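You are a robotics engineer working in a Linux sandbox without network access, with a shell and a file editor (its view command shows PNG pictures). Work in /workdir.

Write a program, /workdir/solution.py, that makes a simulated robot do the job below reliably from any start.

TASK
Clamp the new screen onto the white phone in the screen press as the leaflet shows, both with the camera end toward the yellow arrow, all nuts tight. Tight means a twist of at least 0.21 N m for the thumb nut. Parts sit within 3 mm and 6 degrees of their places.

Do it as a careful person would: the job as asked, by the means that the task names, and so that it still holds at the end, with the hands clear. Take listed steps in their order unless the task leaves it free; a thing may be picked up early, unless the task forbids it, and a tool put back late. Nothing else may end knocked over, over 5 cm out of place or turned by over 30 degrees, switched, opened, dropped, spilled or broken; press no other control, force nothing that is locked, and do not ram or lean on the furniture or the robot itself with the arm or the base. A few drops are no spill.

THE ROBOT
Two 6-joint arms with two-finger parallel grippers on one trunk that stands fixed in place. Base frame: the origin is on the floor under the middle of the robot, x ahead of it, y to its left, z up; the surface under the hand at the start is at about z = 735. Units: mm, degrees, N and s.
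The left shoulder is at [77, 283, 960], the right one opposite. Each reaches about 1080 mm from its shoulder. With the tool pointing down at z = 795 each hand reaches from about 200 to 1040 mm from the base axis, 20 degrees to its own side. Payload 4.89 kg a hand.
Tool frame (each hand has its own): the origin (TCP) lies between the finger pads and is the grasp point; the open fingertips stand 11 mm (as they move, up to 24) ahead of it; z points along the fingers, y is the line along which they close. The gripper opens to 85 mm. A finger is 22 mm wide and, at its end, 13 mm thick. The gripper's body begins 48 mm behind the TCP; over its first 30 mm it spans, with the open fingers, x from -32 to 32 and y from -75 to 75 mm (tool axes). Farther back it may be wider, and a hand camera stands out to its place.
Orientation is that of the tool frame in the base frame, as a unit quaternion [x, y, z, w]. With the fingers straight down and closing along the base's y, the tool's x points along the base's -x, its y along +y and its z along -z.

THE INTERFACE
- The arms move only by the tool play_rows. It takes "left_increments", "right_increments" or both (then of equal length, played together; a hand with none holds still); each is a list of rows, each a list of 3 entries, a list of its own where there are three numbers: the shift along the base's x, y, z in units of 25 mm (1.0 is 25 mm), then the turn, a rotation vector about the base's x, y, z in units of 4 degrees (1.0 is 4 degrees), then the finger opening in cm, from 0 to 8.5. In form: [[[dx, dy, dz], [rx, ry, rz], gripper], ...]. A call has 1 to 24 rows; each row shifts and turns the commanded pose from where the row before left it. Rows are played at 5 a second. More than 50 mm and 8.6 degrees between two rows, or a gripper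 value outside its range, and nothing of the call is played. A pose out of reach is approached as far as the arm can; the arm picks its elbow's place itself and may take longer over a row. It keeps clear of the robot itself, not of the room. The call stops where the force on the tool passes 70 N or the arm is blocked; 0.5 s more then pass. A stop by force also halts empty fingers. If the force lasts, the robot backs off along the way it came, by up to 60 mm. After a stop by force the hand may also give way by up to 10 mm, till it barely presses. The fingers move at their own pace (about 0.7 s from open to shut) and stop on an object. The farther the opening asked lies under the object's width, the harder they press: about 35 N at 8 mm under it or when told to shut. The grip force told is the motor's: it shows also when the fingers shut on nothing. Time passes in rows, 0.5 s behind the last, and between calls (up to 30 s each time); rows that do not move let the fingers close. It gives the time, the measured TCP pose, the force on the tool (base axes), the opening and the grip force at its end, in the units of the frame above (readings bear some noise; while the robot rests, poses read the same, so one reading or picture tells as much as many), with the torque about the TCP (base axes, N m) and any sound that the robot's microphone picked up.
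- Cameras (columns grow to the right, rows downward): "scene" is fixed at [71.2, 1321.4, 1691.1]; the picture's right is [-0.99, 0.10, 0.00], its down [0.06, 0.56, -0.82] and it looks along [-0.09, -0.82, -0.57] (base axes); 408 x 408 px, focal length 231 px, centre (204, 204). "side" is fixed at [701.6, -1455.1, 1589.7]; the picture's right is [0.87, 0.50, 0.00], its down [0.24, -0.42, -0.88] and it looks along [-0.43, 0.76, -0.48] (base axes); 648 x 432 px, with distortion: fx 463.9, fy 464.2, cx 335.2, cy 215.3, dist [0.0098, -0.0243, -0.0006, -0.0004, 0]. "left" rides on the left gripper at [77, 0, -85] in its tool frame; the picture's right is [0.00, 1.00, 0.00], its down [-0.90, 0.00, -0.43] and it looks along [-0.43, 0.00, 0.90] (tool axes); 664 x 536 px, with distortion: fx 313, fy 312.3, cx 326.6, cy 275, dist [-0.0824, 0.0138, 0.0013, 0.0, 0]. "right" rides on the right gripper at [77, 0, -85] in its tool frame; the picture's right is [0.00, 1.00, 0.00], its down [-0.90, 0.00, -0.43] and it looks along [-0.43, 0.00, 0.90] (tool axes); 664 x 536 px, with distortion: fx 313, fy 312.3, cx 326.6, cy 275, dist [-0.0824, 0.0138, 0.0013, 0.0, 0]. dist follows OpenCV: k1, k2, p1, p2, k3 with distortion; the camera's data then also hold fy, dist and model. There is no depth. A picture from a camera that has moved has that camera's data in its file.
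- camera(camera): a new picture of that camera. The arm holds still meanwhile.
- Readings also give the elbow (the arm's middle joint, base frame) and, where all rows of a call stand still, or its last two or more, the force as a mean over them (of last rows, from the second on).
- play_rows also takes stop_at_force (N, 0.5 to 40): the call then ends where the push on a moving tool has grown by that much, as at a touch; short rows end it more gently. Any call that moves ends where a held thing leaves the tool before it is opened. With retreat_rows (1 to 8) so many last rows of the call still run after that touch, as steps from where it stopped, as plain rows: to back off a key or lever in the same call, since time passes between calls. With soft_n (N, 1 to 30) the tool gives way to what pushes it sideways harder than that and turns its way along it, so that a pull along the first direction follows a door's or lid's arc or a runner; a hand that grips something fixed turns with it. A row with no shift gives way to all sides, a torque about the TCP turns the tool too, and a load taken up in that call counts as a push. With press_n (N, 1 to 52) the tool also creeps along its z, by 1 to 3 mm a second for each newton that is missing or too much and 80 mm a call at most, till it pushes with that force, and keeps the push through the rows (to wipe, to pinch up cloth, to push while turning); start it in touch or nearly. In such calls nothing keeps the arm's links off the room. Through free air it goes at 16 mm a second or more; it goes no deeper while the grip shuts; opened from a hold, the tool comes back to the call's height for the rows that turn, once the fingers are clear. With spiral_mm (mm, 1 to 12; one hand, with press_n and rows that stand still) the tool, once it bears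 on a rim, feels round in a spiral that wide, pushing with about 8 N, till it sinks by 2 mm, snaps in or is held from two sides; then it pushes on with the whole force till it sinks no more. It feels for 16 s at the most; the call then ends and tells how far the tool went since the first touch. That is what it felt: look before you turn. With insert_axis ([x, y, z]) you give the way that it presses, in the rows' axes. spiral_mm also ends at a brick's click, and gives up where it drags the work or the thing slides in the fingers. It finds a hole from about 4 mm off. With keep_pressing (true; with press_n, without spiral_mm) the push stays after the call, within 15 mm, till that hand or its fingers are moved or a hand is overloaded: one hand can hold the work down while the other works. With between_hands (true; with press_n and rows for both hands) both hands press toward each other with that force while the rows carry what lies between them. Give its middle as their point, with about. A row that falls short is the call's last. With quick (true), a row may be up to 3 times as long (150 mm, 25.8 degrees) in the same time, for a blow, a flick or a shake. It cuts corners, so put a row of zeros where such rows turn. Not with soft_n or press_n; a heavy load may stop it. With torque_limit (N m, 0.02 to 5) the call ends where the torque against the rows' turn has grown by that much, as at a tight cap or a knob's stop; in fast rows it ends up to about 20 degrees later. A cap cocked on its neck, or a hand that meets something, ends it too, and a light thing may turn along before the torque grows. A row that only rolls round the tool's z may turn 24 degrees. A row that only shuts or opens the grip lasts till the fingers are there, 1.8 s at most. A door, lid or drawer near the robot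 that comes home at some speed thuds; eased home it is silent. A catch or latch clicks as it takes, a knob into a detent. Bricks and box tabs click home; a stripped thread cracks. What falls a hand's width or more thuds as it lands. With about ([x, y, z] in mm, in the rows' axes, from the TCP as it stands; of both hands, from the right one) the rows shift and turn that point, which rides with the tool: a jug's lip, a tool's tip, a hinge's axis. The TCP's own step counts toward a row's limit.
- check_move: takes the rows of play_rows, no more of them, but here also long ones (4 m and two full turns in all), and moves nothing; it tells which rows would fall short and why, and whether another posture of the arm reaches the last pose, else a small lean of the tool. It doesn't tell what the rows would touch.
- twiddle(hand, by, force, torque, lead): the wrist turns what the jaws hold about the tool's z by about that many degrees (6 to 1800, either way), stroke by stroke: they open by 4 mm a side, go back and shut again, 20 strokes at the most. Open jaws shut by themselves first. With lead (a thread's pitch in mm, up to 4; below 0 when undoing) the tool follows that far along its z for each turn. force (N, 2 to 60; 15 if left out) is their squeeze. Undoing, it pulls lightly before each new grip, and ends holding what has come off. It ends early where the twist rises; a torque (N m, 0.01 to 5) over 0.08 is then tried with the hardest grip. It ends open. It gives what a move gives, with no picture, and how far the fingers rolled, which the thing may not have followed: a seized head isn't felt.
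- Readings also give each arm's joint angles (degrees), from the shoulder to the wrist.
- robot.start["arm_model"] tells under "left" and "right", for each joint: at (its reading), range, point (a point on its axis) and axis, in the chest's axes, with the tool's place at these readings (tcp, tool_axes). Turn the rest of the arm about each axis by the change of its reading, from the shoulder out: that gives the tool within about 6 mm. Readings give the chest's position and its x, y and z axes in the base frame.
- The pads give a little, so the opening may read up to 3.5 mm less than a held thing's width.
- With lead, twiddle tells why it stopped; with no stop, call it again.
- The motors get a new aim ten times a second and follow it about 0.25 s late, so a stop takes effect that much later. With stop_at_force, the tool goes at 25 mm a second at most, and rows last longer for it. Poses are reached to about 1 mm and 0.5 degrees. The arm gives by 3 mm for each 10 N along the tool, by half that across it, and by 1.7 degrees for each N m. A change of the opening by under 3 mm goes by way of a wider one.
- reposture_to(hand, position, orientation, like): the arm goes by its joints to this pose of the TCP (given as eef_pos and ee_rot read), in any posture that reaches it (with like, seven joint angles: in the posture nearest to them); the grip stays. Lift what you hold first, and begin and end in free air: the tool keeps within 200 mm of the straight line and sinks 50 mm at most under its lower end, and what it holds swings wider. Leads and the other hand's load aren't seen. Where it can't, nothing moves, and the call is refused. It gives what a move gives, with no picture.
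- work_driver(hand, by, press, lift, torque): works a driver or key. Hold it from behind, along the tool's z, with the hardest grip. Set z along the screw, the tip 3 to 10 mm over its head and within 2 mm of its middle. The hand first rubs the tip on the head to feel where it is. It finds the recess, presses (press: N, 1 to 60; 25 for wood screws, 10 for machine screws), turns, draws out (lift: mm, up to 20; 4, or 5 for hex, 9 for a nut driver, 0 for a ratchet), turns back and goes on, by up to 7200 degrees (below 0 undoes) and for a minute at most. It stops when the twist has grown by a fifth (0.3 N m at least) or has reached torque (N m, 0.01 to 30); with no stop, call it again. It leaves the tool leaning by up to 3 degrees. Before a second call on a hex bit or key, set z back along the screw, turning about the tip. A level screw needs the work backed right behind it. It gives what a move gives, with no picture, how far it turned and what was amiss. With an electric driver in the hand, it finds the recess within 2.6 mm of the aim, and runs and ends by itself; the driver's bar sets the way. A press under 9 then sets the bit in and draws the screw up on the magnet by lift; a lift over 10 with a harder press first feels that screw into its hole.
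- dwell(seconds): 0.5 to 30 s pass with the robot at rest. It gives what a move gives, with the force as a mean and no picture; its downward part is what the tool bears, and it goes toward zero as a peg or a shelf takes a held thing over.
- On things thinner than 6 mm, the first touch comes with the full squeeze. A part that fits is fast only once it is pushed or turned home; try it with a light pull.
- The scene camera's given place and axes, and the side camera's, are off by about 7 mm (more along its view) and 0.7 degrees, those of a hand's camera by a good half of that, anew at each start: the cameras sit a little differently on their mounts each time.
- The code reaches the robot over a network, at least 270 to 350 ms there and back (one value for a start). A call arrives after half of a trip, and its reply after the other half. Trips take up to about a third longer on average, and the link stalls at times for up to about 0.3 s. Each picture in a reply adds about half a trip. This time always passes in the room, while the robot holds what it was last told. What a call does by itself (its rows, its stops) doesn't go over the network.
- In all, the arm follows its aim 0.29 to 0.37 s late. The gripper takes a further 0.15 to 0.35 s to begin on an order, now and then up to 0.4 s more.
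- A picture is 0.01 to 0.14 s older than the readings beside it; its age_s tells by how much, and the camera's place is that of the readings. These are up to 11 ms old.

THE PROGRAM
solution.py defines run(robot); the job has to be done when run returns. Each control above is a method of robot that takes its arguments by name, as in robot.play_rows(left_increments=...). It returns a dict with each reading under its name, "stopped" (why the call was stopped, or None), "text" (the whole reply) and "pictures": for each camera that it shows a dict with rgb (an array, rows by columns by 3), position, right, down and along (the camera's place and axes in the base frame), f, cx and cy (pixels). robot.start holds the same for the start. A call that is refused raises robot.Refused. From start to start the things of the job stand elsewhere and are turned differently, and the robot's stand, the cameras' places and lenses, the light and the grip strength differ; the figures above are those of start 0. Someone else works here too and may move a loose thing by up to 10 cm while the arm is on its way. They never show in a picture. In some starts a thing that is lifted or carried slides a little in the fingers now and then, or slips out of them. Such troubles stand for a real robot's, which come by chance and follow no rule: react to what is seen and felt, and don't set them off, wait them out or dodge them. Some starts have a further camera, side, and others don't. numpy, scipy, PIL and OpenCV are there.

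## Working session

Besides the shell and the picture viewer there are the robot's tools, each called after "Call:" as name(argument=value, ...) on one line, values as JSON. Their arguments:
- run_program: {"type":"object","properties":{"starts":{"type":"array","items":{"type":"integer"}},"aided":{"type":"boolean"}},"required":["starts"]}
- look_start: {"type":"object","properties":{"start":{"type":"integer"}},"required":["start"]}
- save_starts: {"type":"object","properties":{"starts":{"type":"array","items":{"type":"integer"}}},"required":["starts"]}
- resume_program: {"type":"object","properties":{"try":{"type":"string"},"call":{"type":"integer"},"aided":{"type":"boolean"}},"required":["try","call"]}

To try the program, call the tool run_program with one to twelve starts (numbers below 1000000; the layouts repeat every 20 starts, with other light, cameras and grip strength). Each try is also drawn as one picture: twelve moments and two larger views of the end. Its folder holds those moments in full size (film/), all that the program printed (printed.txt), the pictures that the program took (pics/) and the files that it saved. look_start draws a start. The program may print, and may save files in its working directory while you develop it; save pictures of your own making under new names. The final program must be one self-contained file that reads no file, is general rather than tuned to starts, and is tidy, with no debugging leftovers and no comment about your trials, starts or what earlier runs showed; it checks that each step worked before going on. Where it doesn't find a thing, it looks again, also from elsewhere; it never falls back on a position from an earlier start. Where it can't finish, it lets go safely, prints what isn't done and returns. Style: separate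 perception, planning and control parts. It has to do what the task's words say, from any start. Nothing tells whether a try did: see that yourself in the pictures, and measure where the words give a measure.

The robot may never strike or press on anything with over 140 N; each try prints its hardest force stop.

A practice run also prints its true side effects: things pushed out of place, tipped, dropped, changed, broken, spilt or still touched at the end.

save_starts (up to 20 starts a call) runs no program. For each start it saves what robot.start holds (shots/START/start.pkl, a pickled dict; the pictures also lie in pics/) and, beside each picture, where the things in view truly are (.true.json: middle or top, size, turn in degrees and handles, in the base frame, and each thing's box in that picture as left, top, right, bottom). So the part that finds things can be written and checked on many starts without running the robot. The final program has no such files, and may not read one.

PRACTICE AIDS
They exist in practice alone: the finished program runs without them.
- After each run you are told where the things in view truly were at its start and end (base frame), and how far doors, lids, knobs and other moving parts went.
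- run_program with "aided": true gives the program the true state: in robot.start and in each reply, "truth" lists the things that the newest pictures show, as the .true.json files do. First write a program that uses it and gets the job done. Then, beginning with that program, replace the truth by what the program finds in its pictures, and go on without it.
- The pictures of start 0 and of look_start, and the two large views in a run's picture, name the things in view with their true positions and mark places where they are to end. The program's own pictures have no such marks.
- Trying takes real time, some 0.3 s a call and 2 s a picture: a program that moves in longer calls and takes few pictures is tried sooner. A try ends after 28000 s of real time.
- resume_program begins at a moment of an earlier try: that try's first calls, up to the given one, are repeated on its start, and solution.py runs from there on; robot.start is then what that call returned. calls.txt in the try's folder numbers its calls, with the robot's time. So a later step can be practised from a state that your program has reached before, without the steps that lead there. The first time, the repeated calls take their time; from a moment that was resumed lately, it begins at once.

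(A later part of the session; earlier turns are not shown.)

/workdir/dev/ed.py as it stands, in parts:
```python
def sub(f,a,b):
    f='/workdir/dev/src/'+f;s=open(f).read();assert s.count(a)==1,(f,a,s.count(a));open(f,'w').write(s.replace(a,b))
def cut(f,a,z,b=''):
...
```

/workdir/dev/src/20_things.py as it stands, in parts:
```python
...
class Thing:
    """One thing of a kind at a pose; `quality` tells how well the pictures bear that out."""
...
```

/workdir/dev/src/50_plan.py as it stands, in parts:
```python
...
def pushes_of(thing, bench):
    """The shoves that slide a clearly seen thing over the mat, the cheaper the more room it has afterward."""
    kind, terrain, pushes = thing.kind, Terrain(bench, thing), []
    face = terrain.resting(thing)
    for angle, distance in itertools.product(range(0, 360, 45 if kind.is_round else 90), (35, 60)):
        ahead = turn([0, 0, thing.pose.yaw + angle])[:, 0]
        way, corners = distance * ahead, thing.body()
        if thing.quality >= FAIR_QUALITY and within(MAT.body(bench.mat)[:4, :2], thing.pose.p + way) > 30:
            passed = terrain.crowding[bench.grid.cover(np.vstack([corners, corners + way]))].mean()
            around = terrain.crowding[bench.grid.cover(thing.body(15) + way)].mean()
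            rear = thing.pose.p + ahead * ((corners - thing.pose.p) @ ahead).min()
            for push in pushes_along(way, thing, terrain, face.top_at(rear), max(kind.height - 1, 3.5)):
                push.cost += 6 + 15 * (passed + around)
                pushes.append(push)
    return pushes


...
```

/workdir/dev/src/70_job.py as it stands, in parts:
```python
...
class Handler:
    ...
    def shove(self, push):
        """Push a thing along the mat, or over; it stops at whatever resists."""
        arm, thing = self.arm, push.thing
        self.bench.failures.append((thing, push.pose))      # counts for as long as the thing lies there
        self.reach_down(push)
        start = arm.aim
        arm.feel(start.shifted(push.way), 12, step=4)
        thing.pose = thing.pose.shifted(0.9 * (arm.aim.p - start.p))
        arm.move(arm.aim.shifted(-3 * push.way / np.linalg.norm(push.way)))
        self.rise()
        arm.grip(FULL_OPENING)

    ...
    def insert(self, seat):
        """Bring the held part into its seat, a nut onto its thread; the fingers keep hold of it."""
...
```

```bash
cd /workdir/runs/026_start2; sed -n 150,325p log.txt | cut -c1-200 | grep -v "^      "; grep -c "check_move" log.txt; grep -n "hardest" log.txt | head
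```

```text
   TRUTH nuts [] | down []
  hover pic74 thumb nut (285.0,-204.5,736.9) y-11.6 t0.7 h-120 tilt30 Grasp c6.0
  Grasp thumb nut (285.0,-204.5,736.9) y-11.6 t0.7 q0.75 h-120 [ 8.36 -1.9  25.82] tilt30 open38 depth12.2 cost6.0
  [down dz=[-0.89 -0.28  0.68]] #410 t=771.1 (288.5,-201.3,763.3) y60.4 t30.0 F[-0.3 -0.2 -0.3] w=39.0 g=0.1  
  [picked] #412 t=774.8 (289.1,-200.4,772.4) y60.5 t30.2 F[ 0.   0.8 -0.1] w=26.2 g=19.2  
    SOUND 414 [('heard', 'thud')]
!! SETBACK #414 pic73 q[1.0, 1.0, 1.0, 0.99] the thumb nut slipped out of the fingers
  survey left pic80 press (316.3,-23.3,750.9) y1.8 t0.0 mount [-2.07  1.28  8.1   0.06  0.07 -0.14] unexpl 0
   TRUTH nuts [((336.0, -201.0, 744.0), 180)] | down [([336.0, -201.0, 744.0], 0, True)]
  hover pic81 thumb nut (282.7,-149.8,736.9) y-8.7 t0.5 h171 tilt30 Grasp c6.0
  Grasp thumb nut (282.7,-149.8,736.9) y-8.7 t0.5 q0.75 h171 [ 7.17 -0.   26.51] tilt30 open38 depth12.2 cost6.0
  [down dz=[ 1.25  0.81 -0.09]] #443 t=840.3 (290.6,-151.8,762.9) y-8.9 t29.9 F[ 0.1 -0.4 -0.3] w=38.2 g=0.1  
  [picked] #445 t=843.7 (289.4,-150.6,773.2) y-8.3 t29.9 F[0.3 0.1 0. ] w=27.7 g=22.3  
  [  touch4 left 5.1] #451 t=863.9 (349.1,-132.9,757.7) y165.1 t69.6 F[-1.1  0.7  1.1] w=27.7 g=21.7 stopped in row 3 (left hand): the force on the tool changed  
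  set aside (322.6,-125.7,753.8) y-15.7 t80.4
  [tipped] #454 t=870.7 (403.5,-148.2,858.6) y165.2 t69.5 F[ 0.1  0.7 -1.1] w=51.5 g=0.0  
PRETEND (322.6,-125.7,753.8) y-15.7 t80.4 pic 81 ([327.0, -129.0, 750.0], 90, [732.0, 768.0])
  hover pic82 thumb nut (320.2,-127.2,750.0) y164.8 t90.0 h-105 tilt0 Push c3.8
  Push thumb nut (320.2,-127.2,750.0) y164.8 t90.0 q0.60 h-105 [27.03 -7.32 -0.  ] tilt0 open0 depth7.0 cost3.8
  [down dz=[ 0.21 -0.23  0.41]] #466 t=894.1 (302.7,-122.2,780.7) y74.8 t0.2 F[-1.   0.1 -0.5] w=0.2 g=18.2  
  [shoved] #470 t=902.7 (327.6,-128.9,858.5) y74.9 t0.0 F[ 0.5 -0.6  0.4] w=85.1 g=0.1  
  survey left pic88 press (316.4,-23.2,750.9) y1.8 t0.0 mount [-2.07  1.28  8.1   0.06  0.07 -0.14] unexpl 0
   TRUTH nuts [((336.0, -201.0, 744.0), 180), ((346.0, -134.0, 744.0), 180)] | down [([346.0, -134.0, 744.0], 1, True), ([336.0, -201.0, 744.0], 0, True)]
AFTER PRETEND ([346.0, -134.0, 744.0], 180, [737.0, 751.0])
  survey left pic95 press (316.3,-23.3,750.9) y1.8 t0.0 mount [-2.07  1.28  8.1   0.06  0.07 -0.14] unexpl 0
   TRUTH nuts [((336.0, -201.0, 744.0), 180), ((346.0, -134.0, 744.0), 180)] | down [([346.0, -134.0, 744.0], 1, True), ([336.0, -201.0, 744.0], 1, True)]
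  hover pic96 thumb nut (224.6,-143.6,736.9) y-13.3 t0.3 h167 tilt30 Grasp c7.6
  Grasp thumb nut (224.6,-143.6,736.9) y-13.3 t0.3 q0.75 h167 [ 7.17  0.   26.51] tilt30 open38 depth12.2 cost7.6
  [down dz=[-0.47 -0.43  0.21]] #521 t=999.6 (231.1,-144.6,763.5) y-13.1 t30.1 F[-0.3  0.8 -0.2] w=38.9 g=0.1  
  [picked] #523 t=1003.1 (231.9,-145.0,773.7) y-13.1 t30.0 F[ 0.3 -1.2 -1. ] w=26.1 g=20.4  
  [  touch4 left 2.8] #529 t=1025.0 (377.8,-174.9,759.2) y-134.4 t70.0 F[ 0.5 -0.2 -0.4] w=26.1 g=20.8 stopped in row 2 (left hand): the force on the tool changed  
  set aside (358.2,-194.7,756.8) y44.5 t80.0
  [tipped] #532 t=1031.8 (419.6,-134.1,859.2) y-134.6 t70.0 F[-0.5  0.   0. ] w=51.2 g=0.0  
PRETEND (358.2,-194.7,756.8) y44.5 t80.0 pic 96 ([357.0, -197.0, 749.0], 55, [731.0, 767.0])
  silhouette thumb nut (32.6,-173.1,2.3) y10.8 t50.1 down=False q0.49 -> (354.3,-195.2,753.3) y12.6 t50.1 down=False q0.60
  survey left pic103 press (316.3,-23.2,750.9) y1.8 t0.0 mount [-2.07  1.28  8.1   0.06  0.07 -0.14] unexpl 0
   TRUTH nuts [((336.0, -201.0, 744.0), 180), ((346.0, -134.0, 744.0), 180), ((357.0, -197.0, 749.0), 55)] | down [([346.0, -134.0, 744.0], 1, True), ([336.0, -201.0, 744.0], 1, True), ([359.0, -198.0
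AFTER PRETEND ([357.0, -197.0, 749.0], 55, [731.0, 767.0])
== fit_nut thumb nut #556 t=1068.1
  hover pic104 thumb nut (557.9,-72.3,750.9) y-4.9 t0.5 h31 tilt0 Grasp c0.4
    glance pic104 n=4
  Grasp thumb nut (558.1,-72.5,750.9) y-4.9 t0.5 q1.00 h31 [ 0.    0.   10.45] tilt0 open38 depth13.5 cost0.4
  [down dz=[-0.12  0.05 -0.45]] #565 t=1094.1 (558.2,-72.4,761.8) y-149.0 t0.2 F[-0.4 -0.4  0. ] w=38.9 g=0.1  
  [picked] #567 t=1098.3 (558.3,-72.5,771.0) y-149.0 t0.2 F[-0.4  0.8  0. ] w=25.9 g=18.1  
  aim pic105 held [ 0.3   0.15 11.06] d[-0.19  0.05 -0.16][-0.01  0.08  1.58] q[0.95, 0.89] dpress [-0.08 -0.03  0.  ]
  [  touch10 left 8.3] #573 t=1108.4 (351.3,24.1,829.8) y108.0 t0.4 F[-0.2  0.4  0.1] w=25.9 g=18.1 stopped in row 6 (left hand): the force on the tool changed  
  [pushed [0.58 0.52 5.83]] #573 t=1108.4 (351.3,24.1,829.8) y108.0 t0.4 F[-0.2  0.4  0.1] w=25.9 g=18.1 stopped in row 6 (left hand): the force on the tool changed  
  [twiddle 1541 0.08 T[-0.01, 0.04, -0.04]] #574 t=1173.4 (351.2,24.4,827.0) y-11.9 t0.7 F[ 0.3 -0.8 -0.5] w=39.2 g=0.0  ['fingers rolled: 1020.0', 'strokes: 7']
  [twiddle 521 0.08 T[-0.01, 0.02, -0.04]] #575 t=1214.3 (351.0,24.3,825.2) y7.6 t0.3 F[ 0.2 -0.9 -0.4] w=39.2 g=0.1  ['fingers rolled: 521.0', 'strokes: 4']
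  seat pic106 q0.92 (-0.0,-0.2,0.2) y10.6 t0.1
== fit_nut thumb nut #577 t=1216.3
  hover pic107 thumb nut (354.3,-195.2,753.3) y12.6 t50.1 h-27 tilt0 Push c3.8
    glance pic107 n=3
  Push thumb nut (354.3,-195.2,753.3) y12.6 t50.1 q0.60 h-27 [ 24.96 -12.69  -0.  ] tilt0 open0 depth7.0 cost3.8
  [down dz=[ 0.16  0.24 -0.15]] #587 t=1244.5 (333.1,-184.1,781.2) y152.9 t0.5 F[ 0.1 -0.5  0.4] w=0.1 g=18.1  
  [shoved] #591 t=1252.7 (356.3,-195.8,858.5) y153.3 t0.5 F[ 0.4 -0.5  0.1] w=85.4 g=0.1  
  silhouette thumb nut (55.3,-185.3,1.8) y131.4 t2.5 down=False q0.62 -> None
  survey left pic114 press (316.4,-23.2,750.9) y1.7 t0.0 mount [-2.07  1.28  8.1   0.06  0.07 -0.14] unexpl 531
   TRUTH nuts [((336.0, -201.0, 744.0), 180), ((346.0, -134.0, 744.0), 180), ((376.0, -207.0, 748.0), 47)] | down [([346.0, -134.0, 744.0], 0, True), ([336.0, -201.0, 744.0], 0, True)]
  hover pic115 thumb nut (335.7,-201.0,736.9) y10.6 t0.5 h-25 tilt30 Grasp c6.0
    glance pic115 n=2
  Grasp thumb nut (335.6,-200.6,736.9) y8.8 t0.1 q0.75 h-27 [10.3  -1.18 24.7 ] tilt30 open38 depth12.2 cost6.0
    settle n=0 [-0.06  0.01  1.25]
  [down dz=[ 0.2  -0.38 -0.29]] #620 t=1319.5 (332.7,-198.2,763.6) y152.7 t29.9 F[-0.1  0.4 -1.4] w=38.7 g=0.0  
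  [picked] #622 t=1323.2 (332.6,-197.3,773.2) y152.7 t29.8 F[ 0.  -0.5  0.2] w=25.9 g=20.4  
  [  touch4 left 6.7] #627 t=1338.8 (492.8,32.3,758.1) y110.5 t69.5 F[-0.2  0.7  0. ] w=25.9 g=20.5 stopped in row 1 (left hand): the force on the tool changed  
  set aside (483.1,57.9,758.7) y33.7 t80.5
  silhouette thumb nut (167.9,78.7,0.1) y19.1 t89.3 down=True q0.64 -> (481.8,60.6,751.0) y20.9 t89.3 down=True q0.60
  silhouette thumb nut (58.3,-182.7,2.3) y176.6 t45.8 down=False q0.62 -> (380.2,-204.1,753.2) y178.4 t45.8 down=False q0.60
  survey left pic122 press (316.4,-23.2,750.9) y1.8 t0.0 mount [-2.07  1.28  8.1   0.06  0.07 -0.14] unexpl 0
   TRUTH nuts [((346.0, -134.0, 744.0), 180), ((376.0, -207.0, 748.0), 47), ((484.0, 54.0, 750.0), 90)] | down [([346.0, -134.0, 744.0], 1, True), ([484.0, 54.0, 751.0], 89, True), ([376.0, -207.0, 74
  hover pic123 thumb nut (380.2,-204.1,753.2) y178.4 t45.8 h-56 tilt0 Push c3.8
    glance pic123 n=3
  Push thumb nut (380.2,-204.1,753.2) y178.4 t45.8 q0.60 h-56 [-23.1  -15.83  -0.  ] tilt0 open0 depth7.0 cost3.8
  [down dz=[-0.1   0.54  0.5 ]] #661 t=1418.5 (403.4,-188.3,779.8) y124.5 t0.2 F[-0.1 -0.5  0.3] w=0.1 g=17.6  
  [shoved] #665 t=1426.9 (382.8,-202.2,857.9) y124.5 t0.4 F[-0.2  0.9 -0.2] w=85.3 g=0.0  
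  silhouette thumb nut (168.0,78.8,0.1) y16.7 t89.1 down=True q0.64 -> (481.8,60.9,750.9) y18.5 t89.1 down=True q0.60
  survey left pic130 press (316.4,-23.1,750.9) y1.8 t0.0 mount [-2.07  1.28  8.1   0.06  0.07 -0.14] unexpl 0
   TRUTH nuts [((346.0, -134.0, 744.0), 180), ((484.0, 54.0, 750.0), 90)] | down [([346.0, -134.0, 744.0], 1, True), ([484.0, 54.0, 751.0], 89, True)]
  hover pic131 thumb nut (369.0,-211.6,750.9) y-7.0 t0.4 h-79 tilt0 Grasp c10.4
    glance pic131 n=3
  Grasp thumb nut (368.8,-210.9,750.9) y-7.1 t0.4 q1.00 h-79 [ 0.    0.   10.45] tilt0 open38 depth13.5 cost10.4
  [down dz=[-0.07  0.47  0.65]] #696 t=1502.2 (369.3,-210.9,760.7) y100.6 t0.3 F[-0.1 -0.3  0.2] w=37.9 g=0.1  
  [picked] #698 t=1505.7 (369.3,-210.9,770.9) y100.6 t0.3 F[-0.1  0.8 -0.9] w=27.8 g=22.3  
  aim pic132 held [ 0.07  0.19 10.34] d[ 0.19  0.05 -0.34][ 0.21  0.7  -0.32] q[0.98, 0.87] dpress [ 0.35  0.17 -0.  ]
  [  touch10 left 8.2] #703 t=1513.4 (282.3,-70.4,829.1) y110.4 t0.3 F[-0.4  3.1  1.1] w=27.8 g=22.0 stopped in row 6 (left hand): the force on the tool changed  
  [pushed [ 0.15 -0.19  5.71]] #703 t=1513.4 (282.3,-70.4,829.1) y110.4 t0.3 F[-0.4  3.1  1.1] w=27.8 g=22.0 stopped in row 6 (left hand): the force on the tool changed  
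  [twiddle 1541 0.08 T[-0.03, 0.02, 0.02]] #704 t=1577.9 (282.3,-70.2,826.7) y-19.6 t0.7 F[ 0.  -0.1  0.8] w=41.9 g=0.1  ['fingers rolled: 1030.0', 'strokes: 7']
  [twiddle 511 0.08 T[-0.04, 0.0, -0.02]] #705 t=1618.3 (282.3,-69.9,825.0) y9.6 t0.7 F[ 0.2 -0.2 -0.7] w=41.9 g=0.1  ['fingers rolled: 511.0', 'strokes: 4']
  seat pic133 q0.97 (-0.1,0.2,0.1) y8.4 t0.2
== fit_nut thumb nut #707 t=1620.3
  hover pic134 thumb nut (481.8,60.9,750.9) y18.5 t89.1 h-74 tilt0 Push c3.8
    glance pic134 n=2
  Push thumb nut (481.8,60.9,750.9) y18.5 t89.1 q0.60 h-74 [  7.87 -26.87   0.  ] tilt0 open0 depth7.0 cost3.8
  [down dz=[-0.17 -0.1  -0.39]] #717 t=1645.8 (477.5,75.3,782.2) y106.6 t0.1 F[ 0.  -0.6  0.4] w=0.0 g=18.4  
  [shoved] #721 t=1654.0 (483.0,50.0,857.7) y106.6 t0.1 F[ 0.  -0.1 -0.4] w=85.1 g=0.1  
  survey left pic141 press (316.5,-23.3,750.9) y1.8 t0.0 mount [-2.07  1.28  8.1   0.06  0.07 -0.14] unexpl 0
   TRUTH nuts [((346.0, -134.0, 744.0), 180)] | down [([346.0, -134.0, 744.0], 1, True)]
  hover pic142 thumb nut (490.4,37.7,750.9) y6.8 t0.5 h7 tilt0 Grasp c5.4
    glance pic142 n=2
  Grasp thumb nut (490.1,37.8,750.9) y6.9 t0.5 q1.00 h7 [ 0.    0.   10.45] tilt0 open38 depth13.5 cost5.4
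  [down dz=[-0.   -0.64 -0.54]] #750 t=1705.1 (490.2,37.2,761.9) y-173.2 t0.1 F[ 0.2 -0.4  0. ] w=38.4 g=0.0  
  [picked] #752 t=1708.6 (489.7,38.3,771.7) y-173.2 t0.2 F[-0.6  0.5 -0.2] w=28.0 g=20.7  
  aim pic143 held [-0.06  0.18 11.37] d[ 0.15  0.18 -0.28][-0.26  0.95 -1.05] q[0.95, 0.88] dpress [0.17 0.38 0.  ]
    settle n=6 [-0.21 -0.34 -0.74]
  [  touch10 left 7.0] #762 t=1724.3 (354.0,-69.7,828.8) y110.6 t0.3 F[-0.8  0.3  1.1] w=25.6 g=17.3 stopped in row 9 (left hand): the force on the tool changed  
  [pushed [ 0.29 -1.74  4.46]] #762 t=1724.3 (354.0,-69.7,828.8) y110.6 t0.3 F[-0.8  0.3  1.1] w=25.6 g=17.3 stopped in row 9 (left hand): the force on the tool changed  
  [twiddle 1541 0.08 T[0.03, -0.03, -0.03]] #763 t=1789.0 (353.4,-67.9,826.9) y-19.6 t0.6 F[0.1 0.6 0. ] w=39.3 g=0.0  ['fingers rolled: 1030.0', 'strokes: 7']
  [twiddle 511 0.08 T[-0.01, 0.02, 0.04]] #764 t=1829.5 (353.9,-67.7,826.8) y9.5 t0.9 F[-0.4 -0.5  0.4] w=39.3 g=0.1  ['fingers rolled: 511.0', 'strokes: 4']
  seat pic144 q1.00 (-0.0,0.0,-0.3) y-5.6 t0.1
== fit_nut thumb nut #766 t=1831.5
  hover pic145 thumb nut (346.0,-133.9,736.9) y8.6 t0.7 h-81 tilt0 Push c7.5
    glance pic145 n=1
  Push thumb nut (346.1,-133.6,736.9) y8.7 t0.4 q0.75 h-81 [  5.9  -38.55   0.  ] tilt0 open0 depth13.0 cost7.5
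  [down dz=[-0.04  0.42  0.28]] #775 t=1856.6 (342.3,-105.8,761.9) y98.6 t0.2 F[-0.6 -0.5  1.1] w=0.0 g=17.6  
  [shoved] #779 t=1865.4 (349.0,-140.2,859.2) y98.6 t0.4 F[ 0.7 -0.3  0.3] w=85.3 g=0.0  
  survey left pic152 press (316.3,-23.4,750.9) y1.6 t0.0 mount [-2.07  1.28  8.1   0.06  0.07 -0.14] unexpl 0
   TRUTH nuts [] | down [([352.0, -169.0, 744.0], 0, True)]
  hover pic153 thumb nut (352.1,-169.5,736.9) y16.2 t0.2 h-74 tilt0 Push c7.5
    glance pic153 n=1
  Push thumb nut (351.8,-168.9,736.9) y17.9 t0.4 q0.75 h-72 [ 11.96 -37.12   0.  ] tilt0 open0 depth13.0 cost7.5
  [down dz=[ 0.08 -1.04  0.79]] #812 t=1932.0 (342.2,-142.3,761.4) y107.7 t0.1 F[-0.1 -0.3  0.4] w=0.0 g=18.5  
  [shoved] #816 t=1940.8 (355.2,-175.6,857.7) y107.7 t0.1 F[-0.1  0.1 -0.5] w=85.2 g=0.0  
  survey left pic160 press (316.3,-23.4,750.9) y1.6 t0.0 mount [-2.07  1.28  8.1   0.06  0.07 -0.14] unexpl 0
   TRUTH nuts [] | down [([365.0, -202.0, 744.0], 1, True)]
  hover pic161 thumb nut (364.5,-201.8,736.9) y3.2 t1.3 h-87 tilt0 Push c7.5
    glance pic161 n=1
  Push thumb nut (364.6,-201.1,736.9) y3.7 t0.4 q0.75 h-86 [38.92  2.54  0.  ] tilt0 open0 depth13.0 cost7.5
  [down dz=[ 0.03 -0.5  -0.61]] #849 t=2008.1 (330.7,-203.3,762.8) y93.4 t0.3 F[-0.2 -0.2  0.3] w=0.0 g=17.8  
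  [shoved] #853 t=2017.0 (367.0,-200.1,858.9) y93.3 t0.1 F[ 0.4  0.3 -0.3] w=84.8 g=0.1  
  survey left pic168 press (316.3,-23.4,750.9) y1.6 t0.0 mount [-2.07  1.28  8.1   0.06  0.07 -0.14] unexpl 0
   TRUTH nuts [] | down [([394.0, -202.0, 744.0], 1, True)]
  hover pic169 thumb nut (393.9,-201.6,736.9) y-10.0 t1.0 h-55 tilt0 Push c7.5
    glance pic169 n=1
  Push thumb nut (393.6,-201.4,736.9) y-10.1 t0.3 q0.75 h-55 [31.97 22.33  0.  ] tilt0 open0 depth13.0 cost7.5
    settle n=4 [0.09 0.45 0.11]
  [down dz=[0.41 0.03 0.09]] #888 t=2084.6 (366.1,-220.2,762.1) y124.8 t0.5 F[-0.2  0.4  0.5] w=0.0 g=17.9  
  [shoved] #892 t=2093.4 (395.8,-200.6,860.6) y124.8 t0.3 F[ 0.4 -0.3 -0.6] w=84.8 g=0.0  
  survey left pic176 press (316.3,-23.4,750.9) y1.5 t0.0 mount [-2.07  1.28  8.1   0.06  0.07 -0.14] unexpl 0
   TRUTH nuts [] | down [([419.0, -186.0, 744.0], 0, True)]
  hover pic177 thumb nut (419.1,-186.3,736.9) y12.1 t0.2 h-33 tilt0 Push c7.5
    glance pic177 n=1
  Push thumb nut (419.0,-186.0,736.9) y12.3 t0.3 q0.75 h-33 [-21.07 -32.82   0.  ] tilt0 open0 depth13.0 cost7.5
  [down dz=[-0.1   0.68 -0.31]] #925 t=2159.0 (437.5,-157.5,762.5) y147.3 t0.2 F[0.1 0.  0.6] w=0.0 g=18.3  
  [shoved] #929 t=2168.0 (417.5,-187.3,857.2) y147.3 t0.3 F[ 0.6 -0.5 -0.1] w=85.4 g=0.1  
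  survey left pic184 press (316.3,-23.4,750.9) y1.6 t0.0 mount [-2.07  1.28  8.1   0.06  0.07 -0.14] unexpl 0
   TRUTH nuts [] | down [([402.0, -211.0, 744.0], 1, True)]
  hover pic185 thumb nut (401.6,-211.4,736.9) y5.7 t1.0 h-84 tilt0 Push c7.5
    glance pic185 n=1
  Push thumb nut (401.1,-211.2,736.9) y5.9 t0.5 q0.75 h-84 [38.8   3.99  0.  ] tilt0 open0 depth13.0 cost7.5
  [down dz=[-1.07  0.21  0.19]] #962 t=2233.2 (368.1,-215.7,762.0) y96.2 t0.3 F[ 0.7 -0.2 -0.2] w=0.0 g=18.2  
  [shoved] #966 t=2241.9 (404.5,-213.2,859.6) y96.2 t0.3 F[ 0.1 -0.7 -1. ] w=85.0 g=0.0  
    off #974 [ 2.98  0.92 -1.81] F[ 1.   0.3 -0.2]
  survey left pic192 press (316.3,-23.4,750.9) y1.5 t0.0 mount [-2.07  1.28  8.1   0.06  0.07 -0.14] unexpl 0
   TRUTH nuts [] | down [([432.0, -209.0, 744.0], 1, True)]
!! SETBACK #987 pic192 q[0.26, 0.54, 0.25, 0.2] it is not to be found within reach
  [TAKE STOCK] #987 t=2272.8 (310.7,-56.7,906.0) y-100.3 t20.0 F[ 0.2 -0.4 -1.3] w=85.0 g=0.1  
  survey left pic199 press (316.2,-23.5,750.9) y1.6 t0.0 mount [-2.07  1.28  8.1   0.06  0.07 -0.14] unexpl 0
   TRUTH nuts [] | down [([432.0, -209.0, 744.0], 1, True)]
  hover pic200 thumb nut (432.2,-209.4,736.9) y-2.1 t0.5 h-92 tilt0 Push c7.5
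    glance pic200 n=1
0
```

View /workdir/runs/026_start2/film.png

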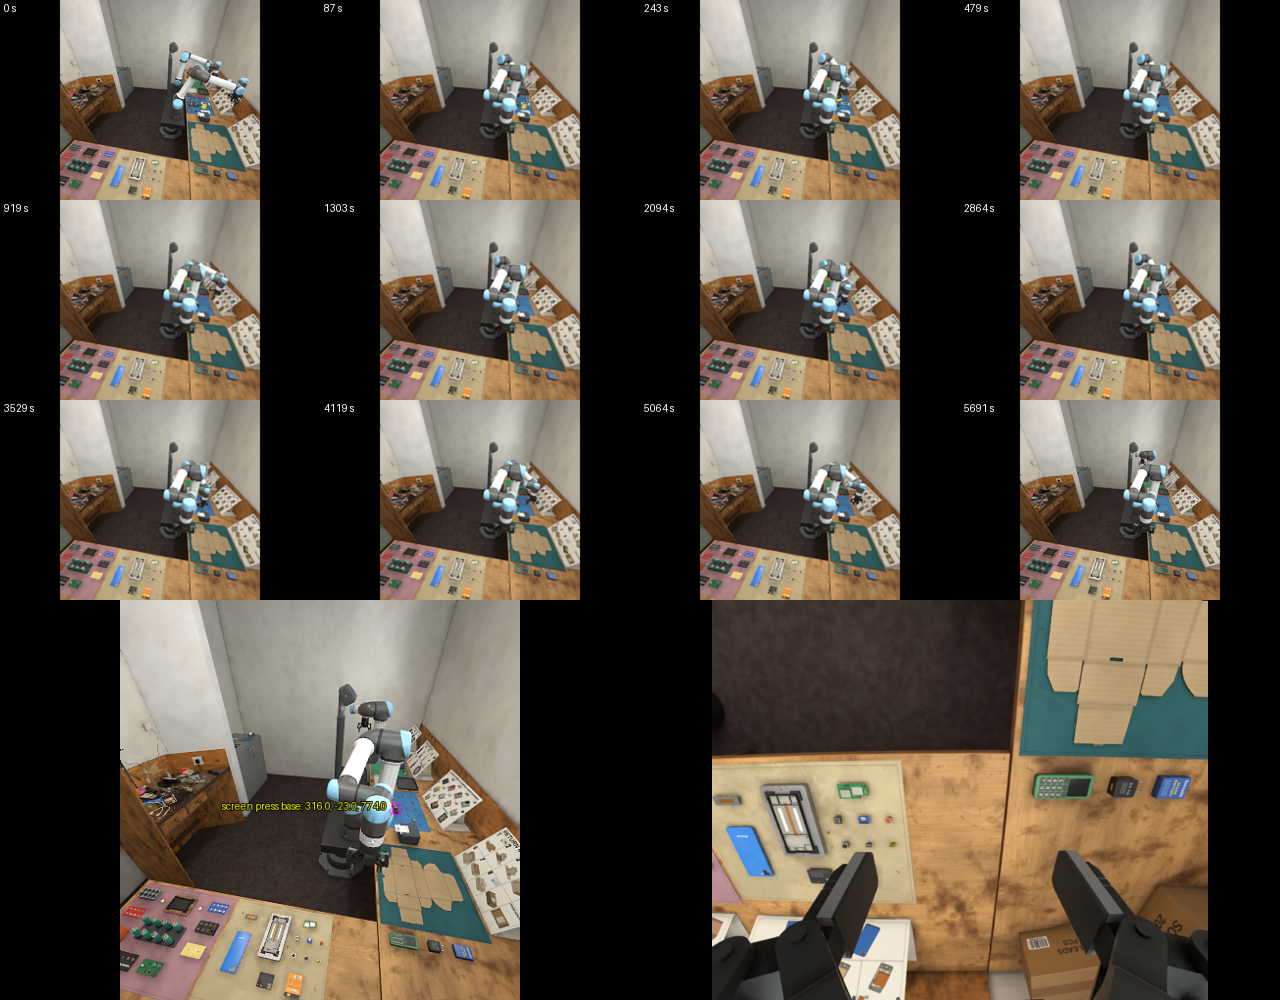

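```bash
cd /workdir/dev; cat > /tmp/e.py <<'E'
import sys;sys.path.insert(0,'/workdir/dev')
from ed import *
sub('70_job.py','''        self.bench.failures.append((thing, push.pose))      # counts for as long as the thing lies there''','''        self.bench.failures.append((Thing(thing.kind, thing.pose), push.pose))      # counts only if it stays there''')
sub('50_plan.py','push.cost += 6 + 15 * (passed + around)','push.cost += 6 + 15 * (passed + around) + 10 * thing.is_face_down')
E
python /tmp/e.py; bash build.sh dbg.py; awk 'length>120' src/*.py
```

```text
(no output)
```

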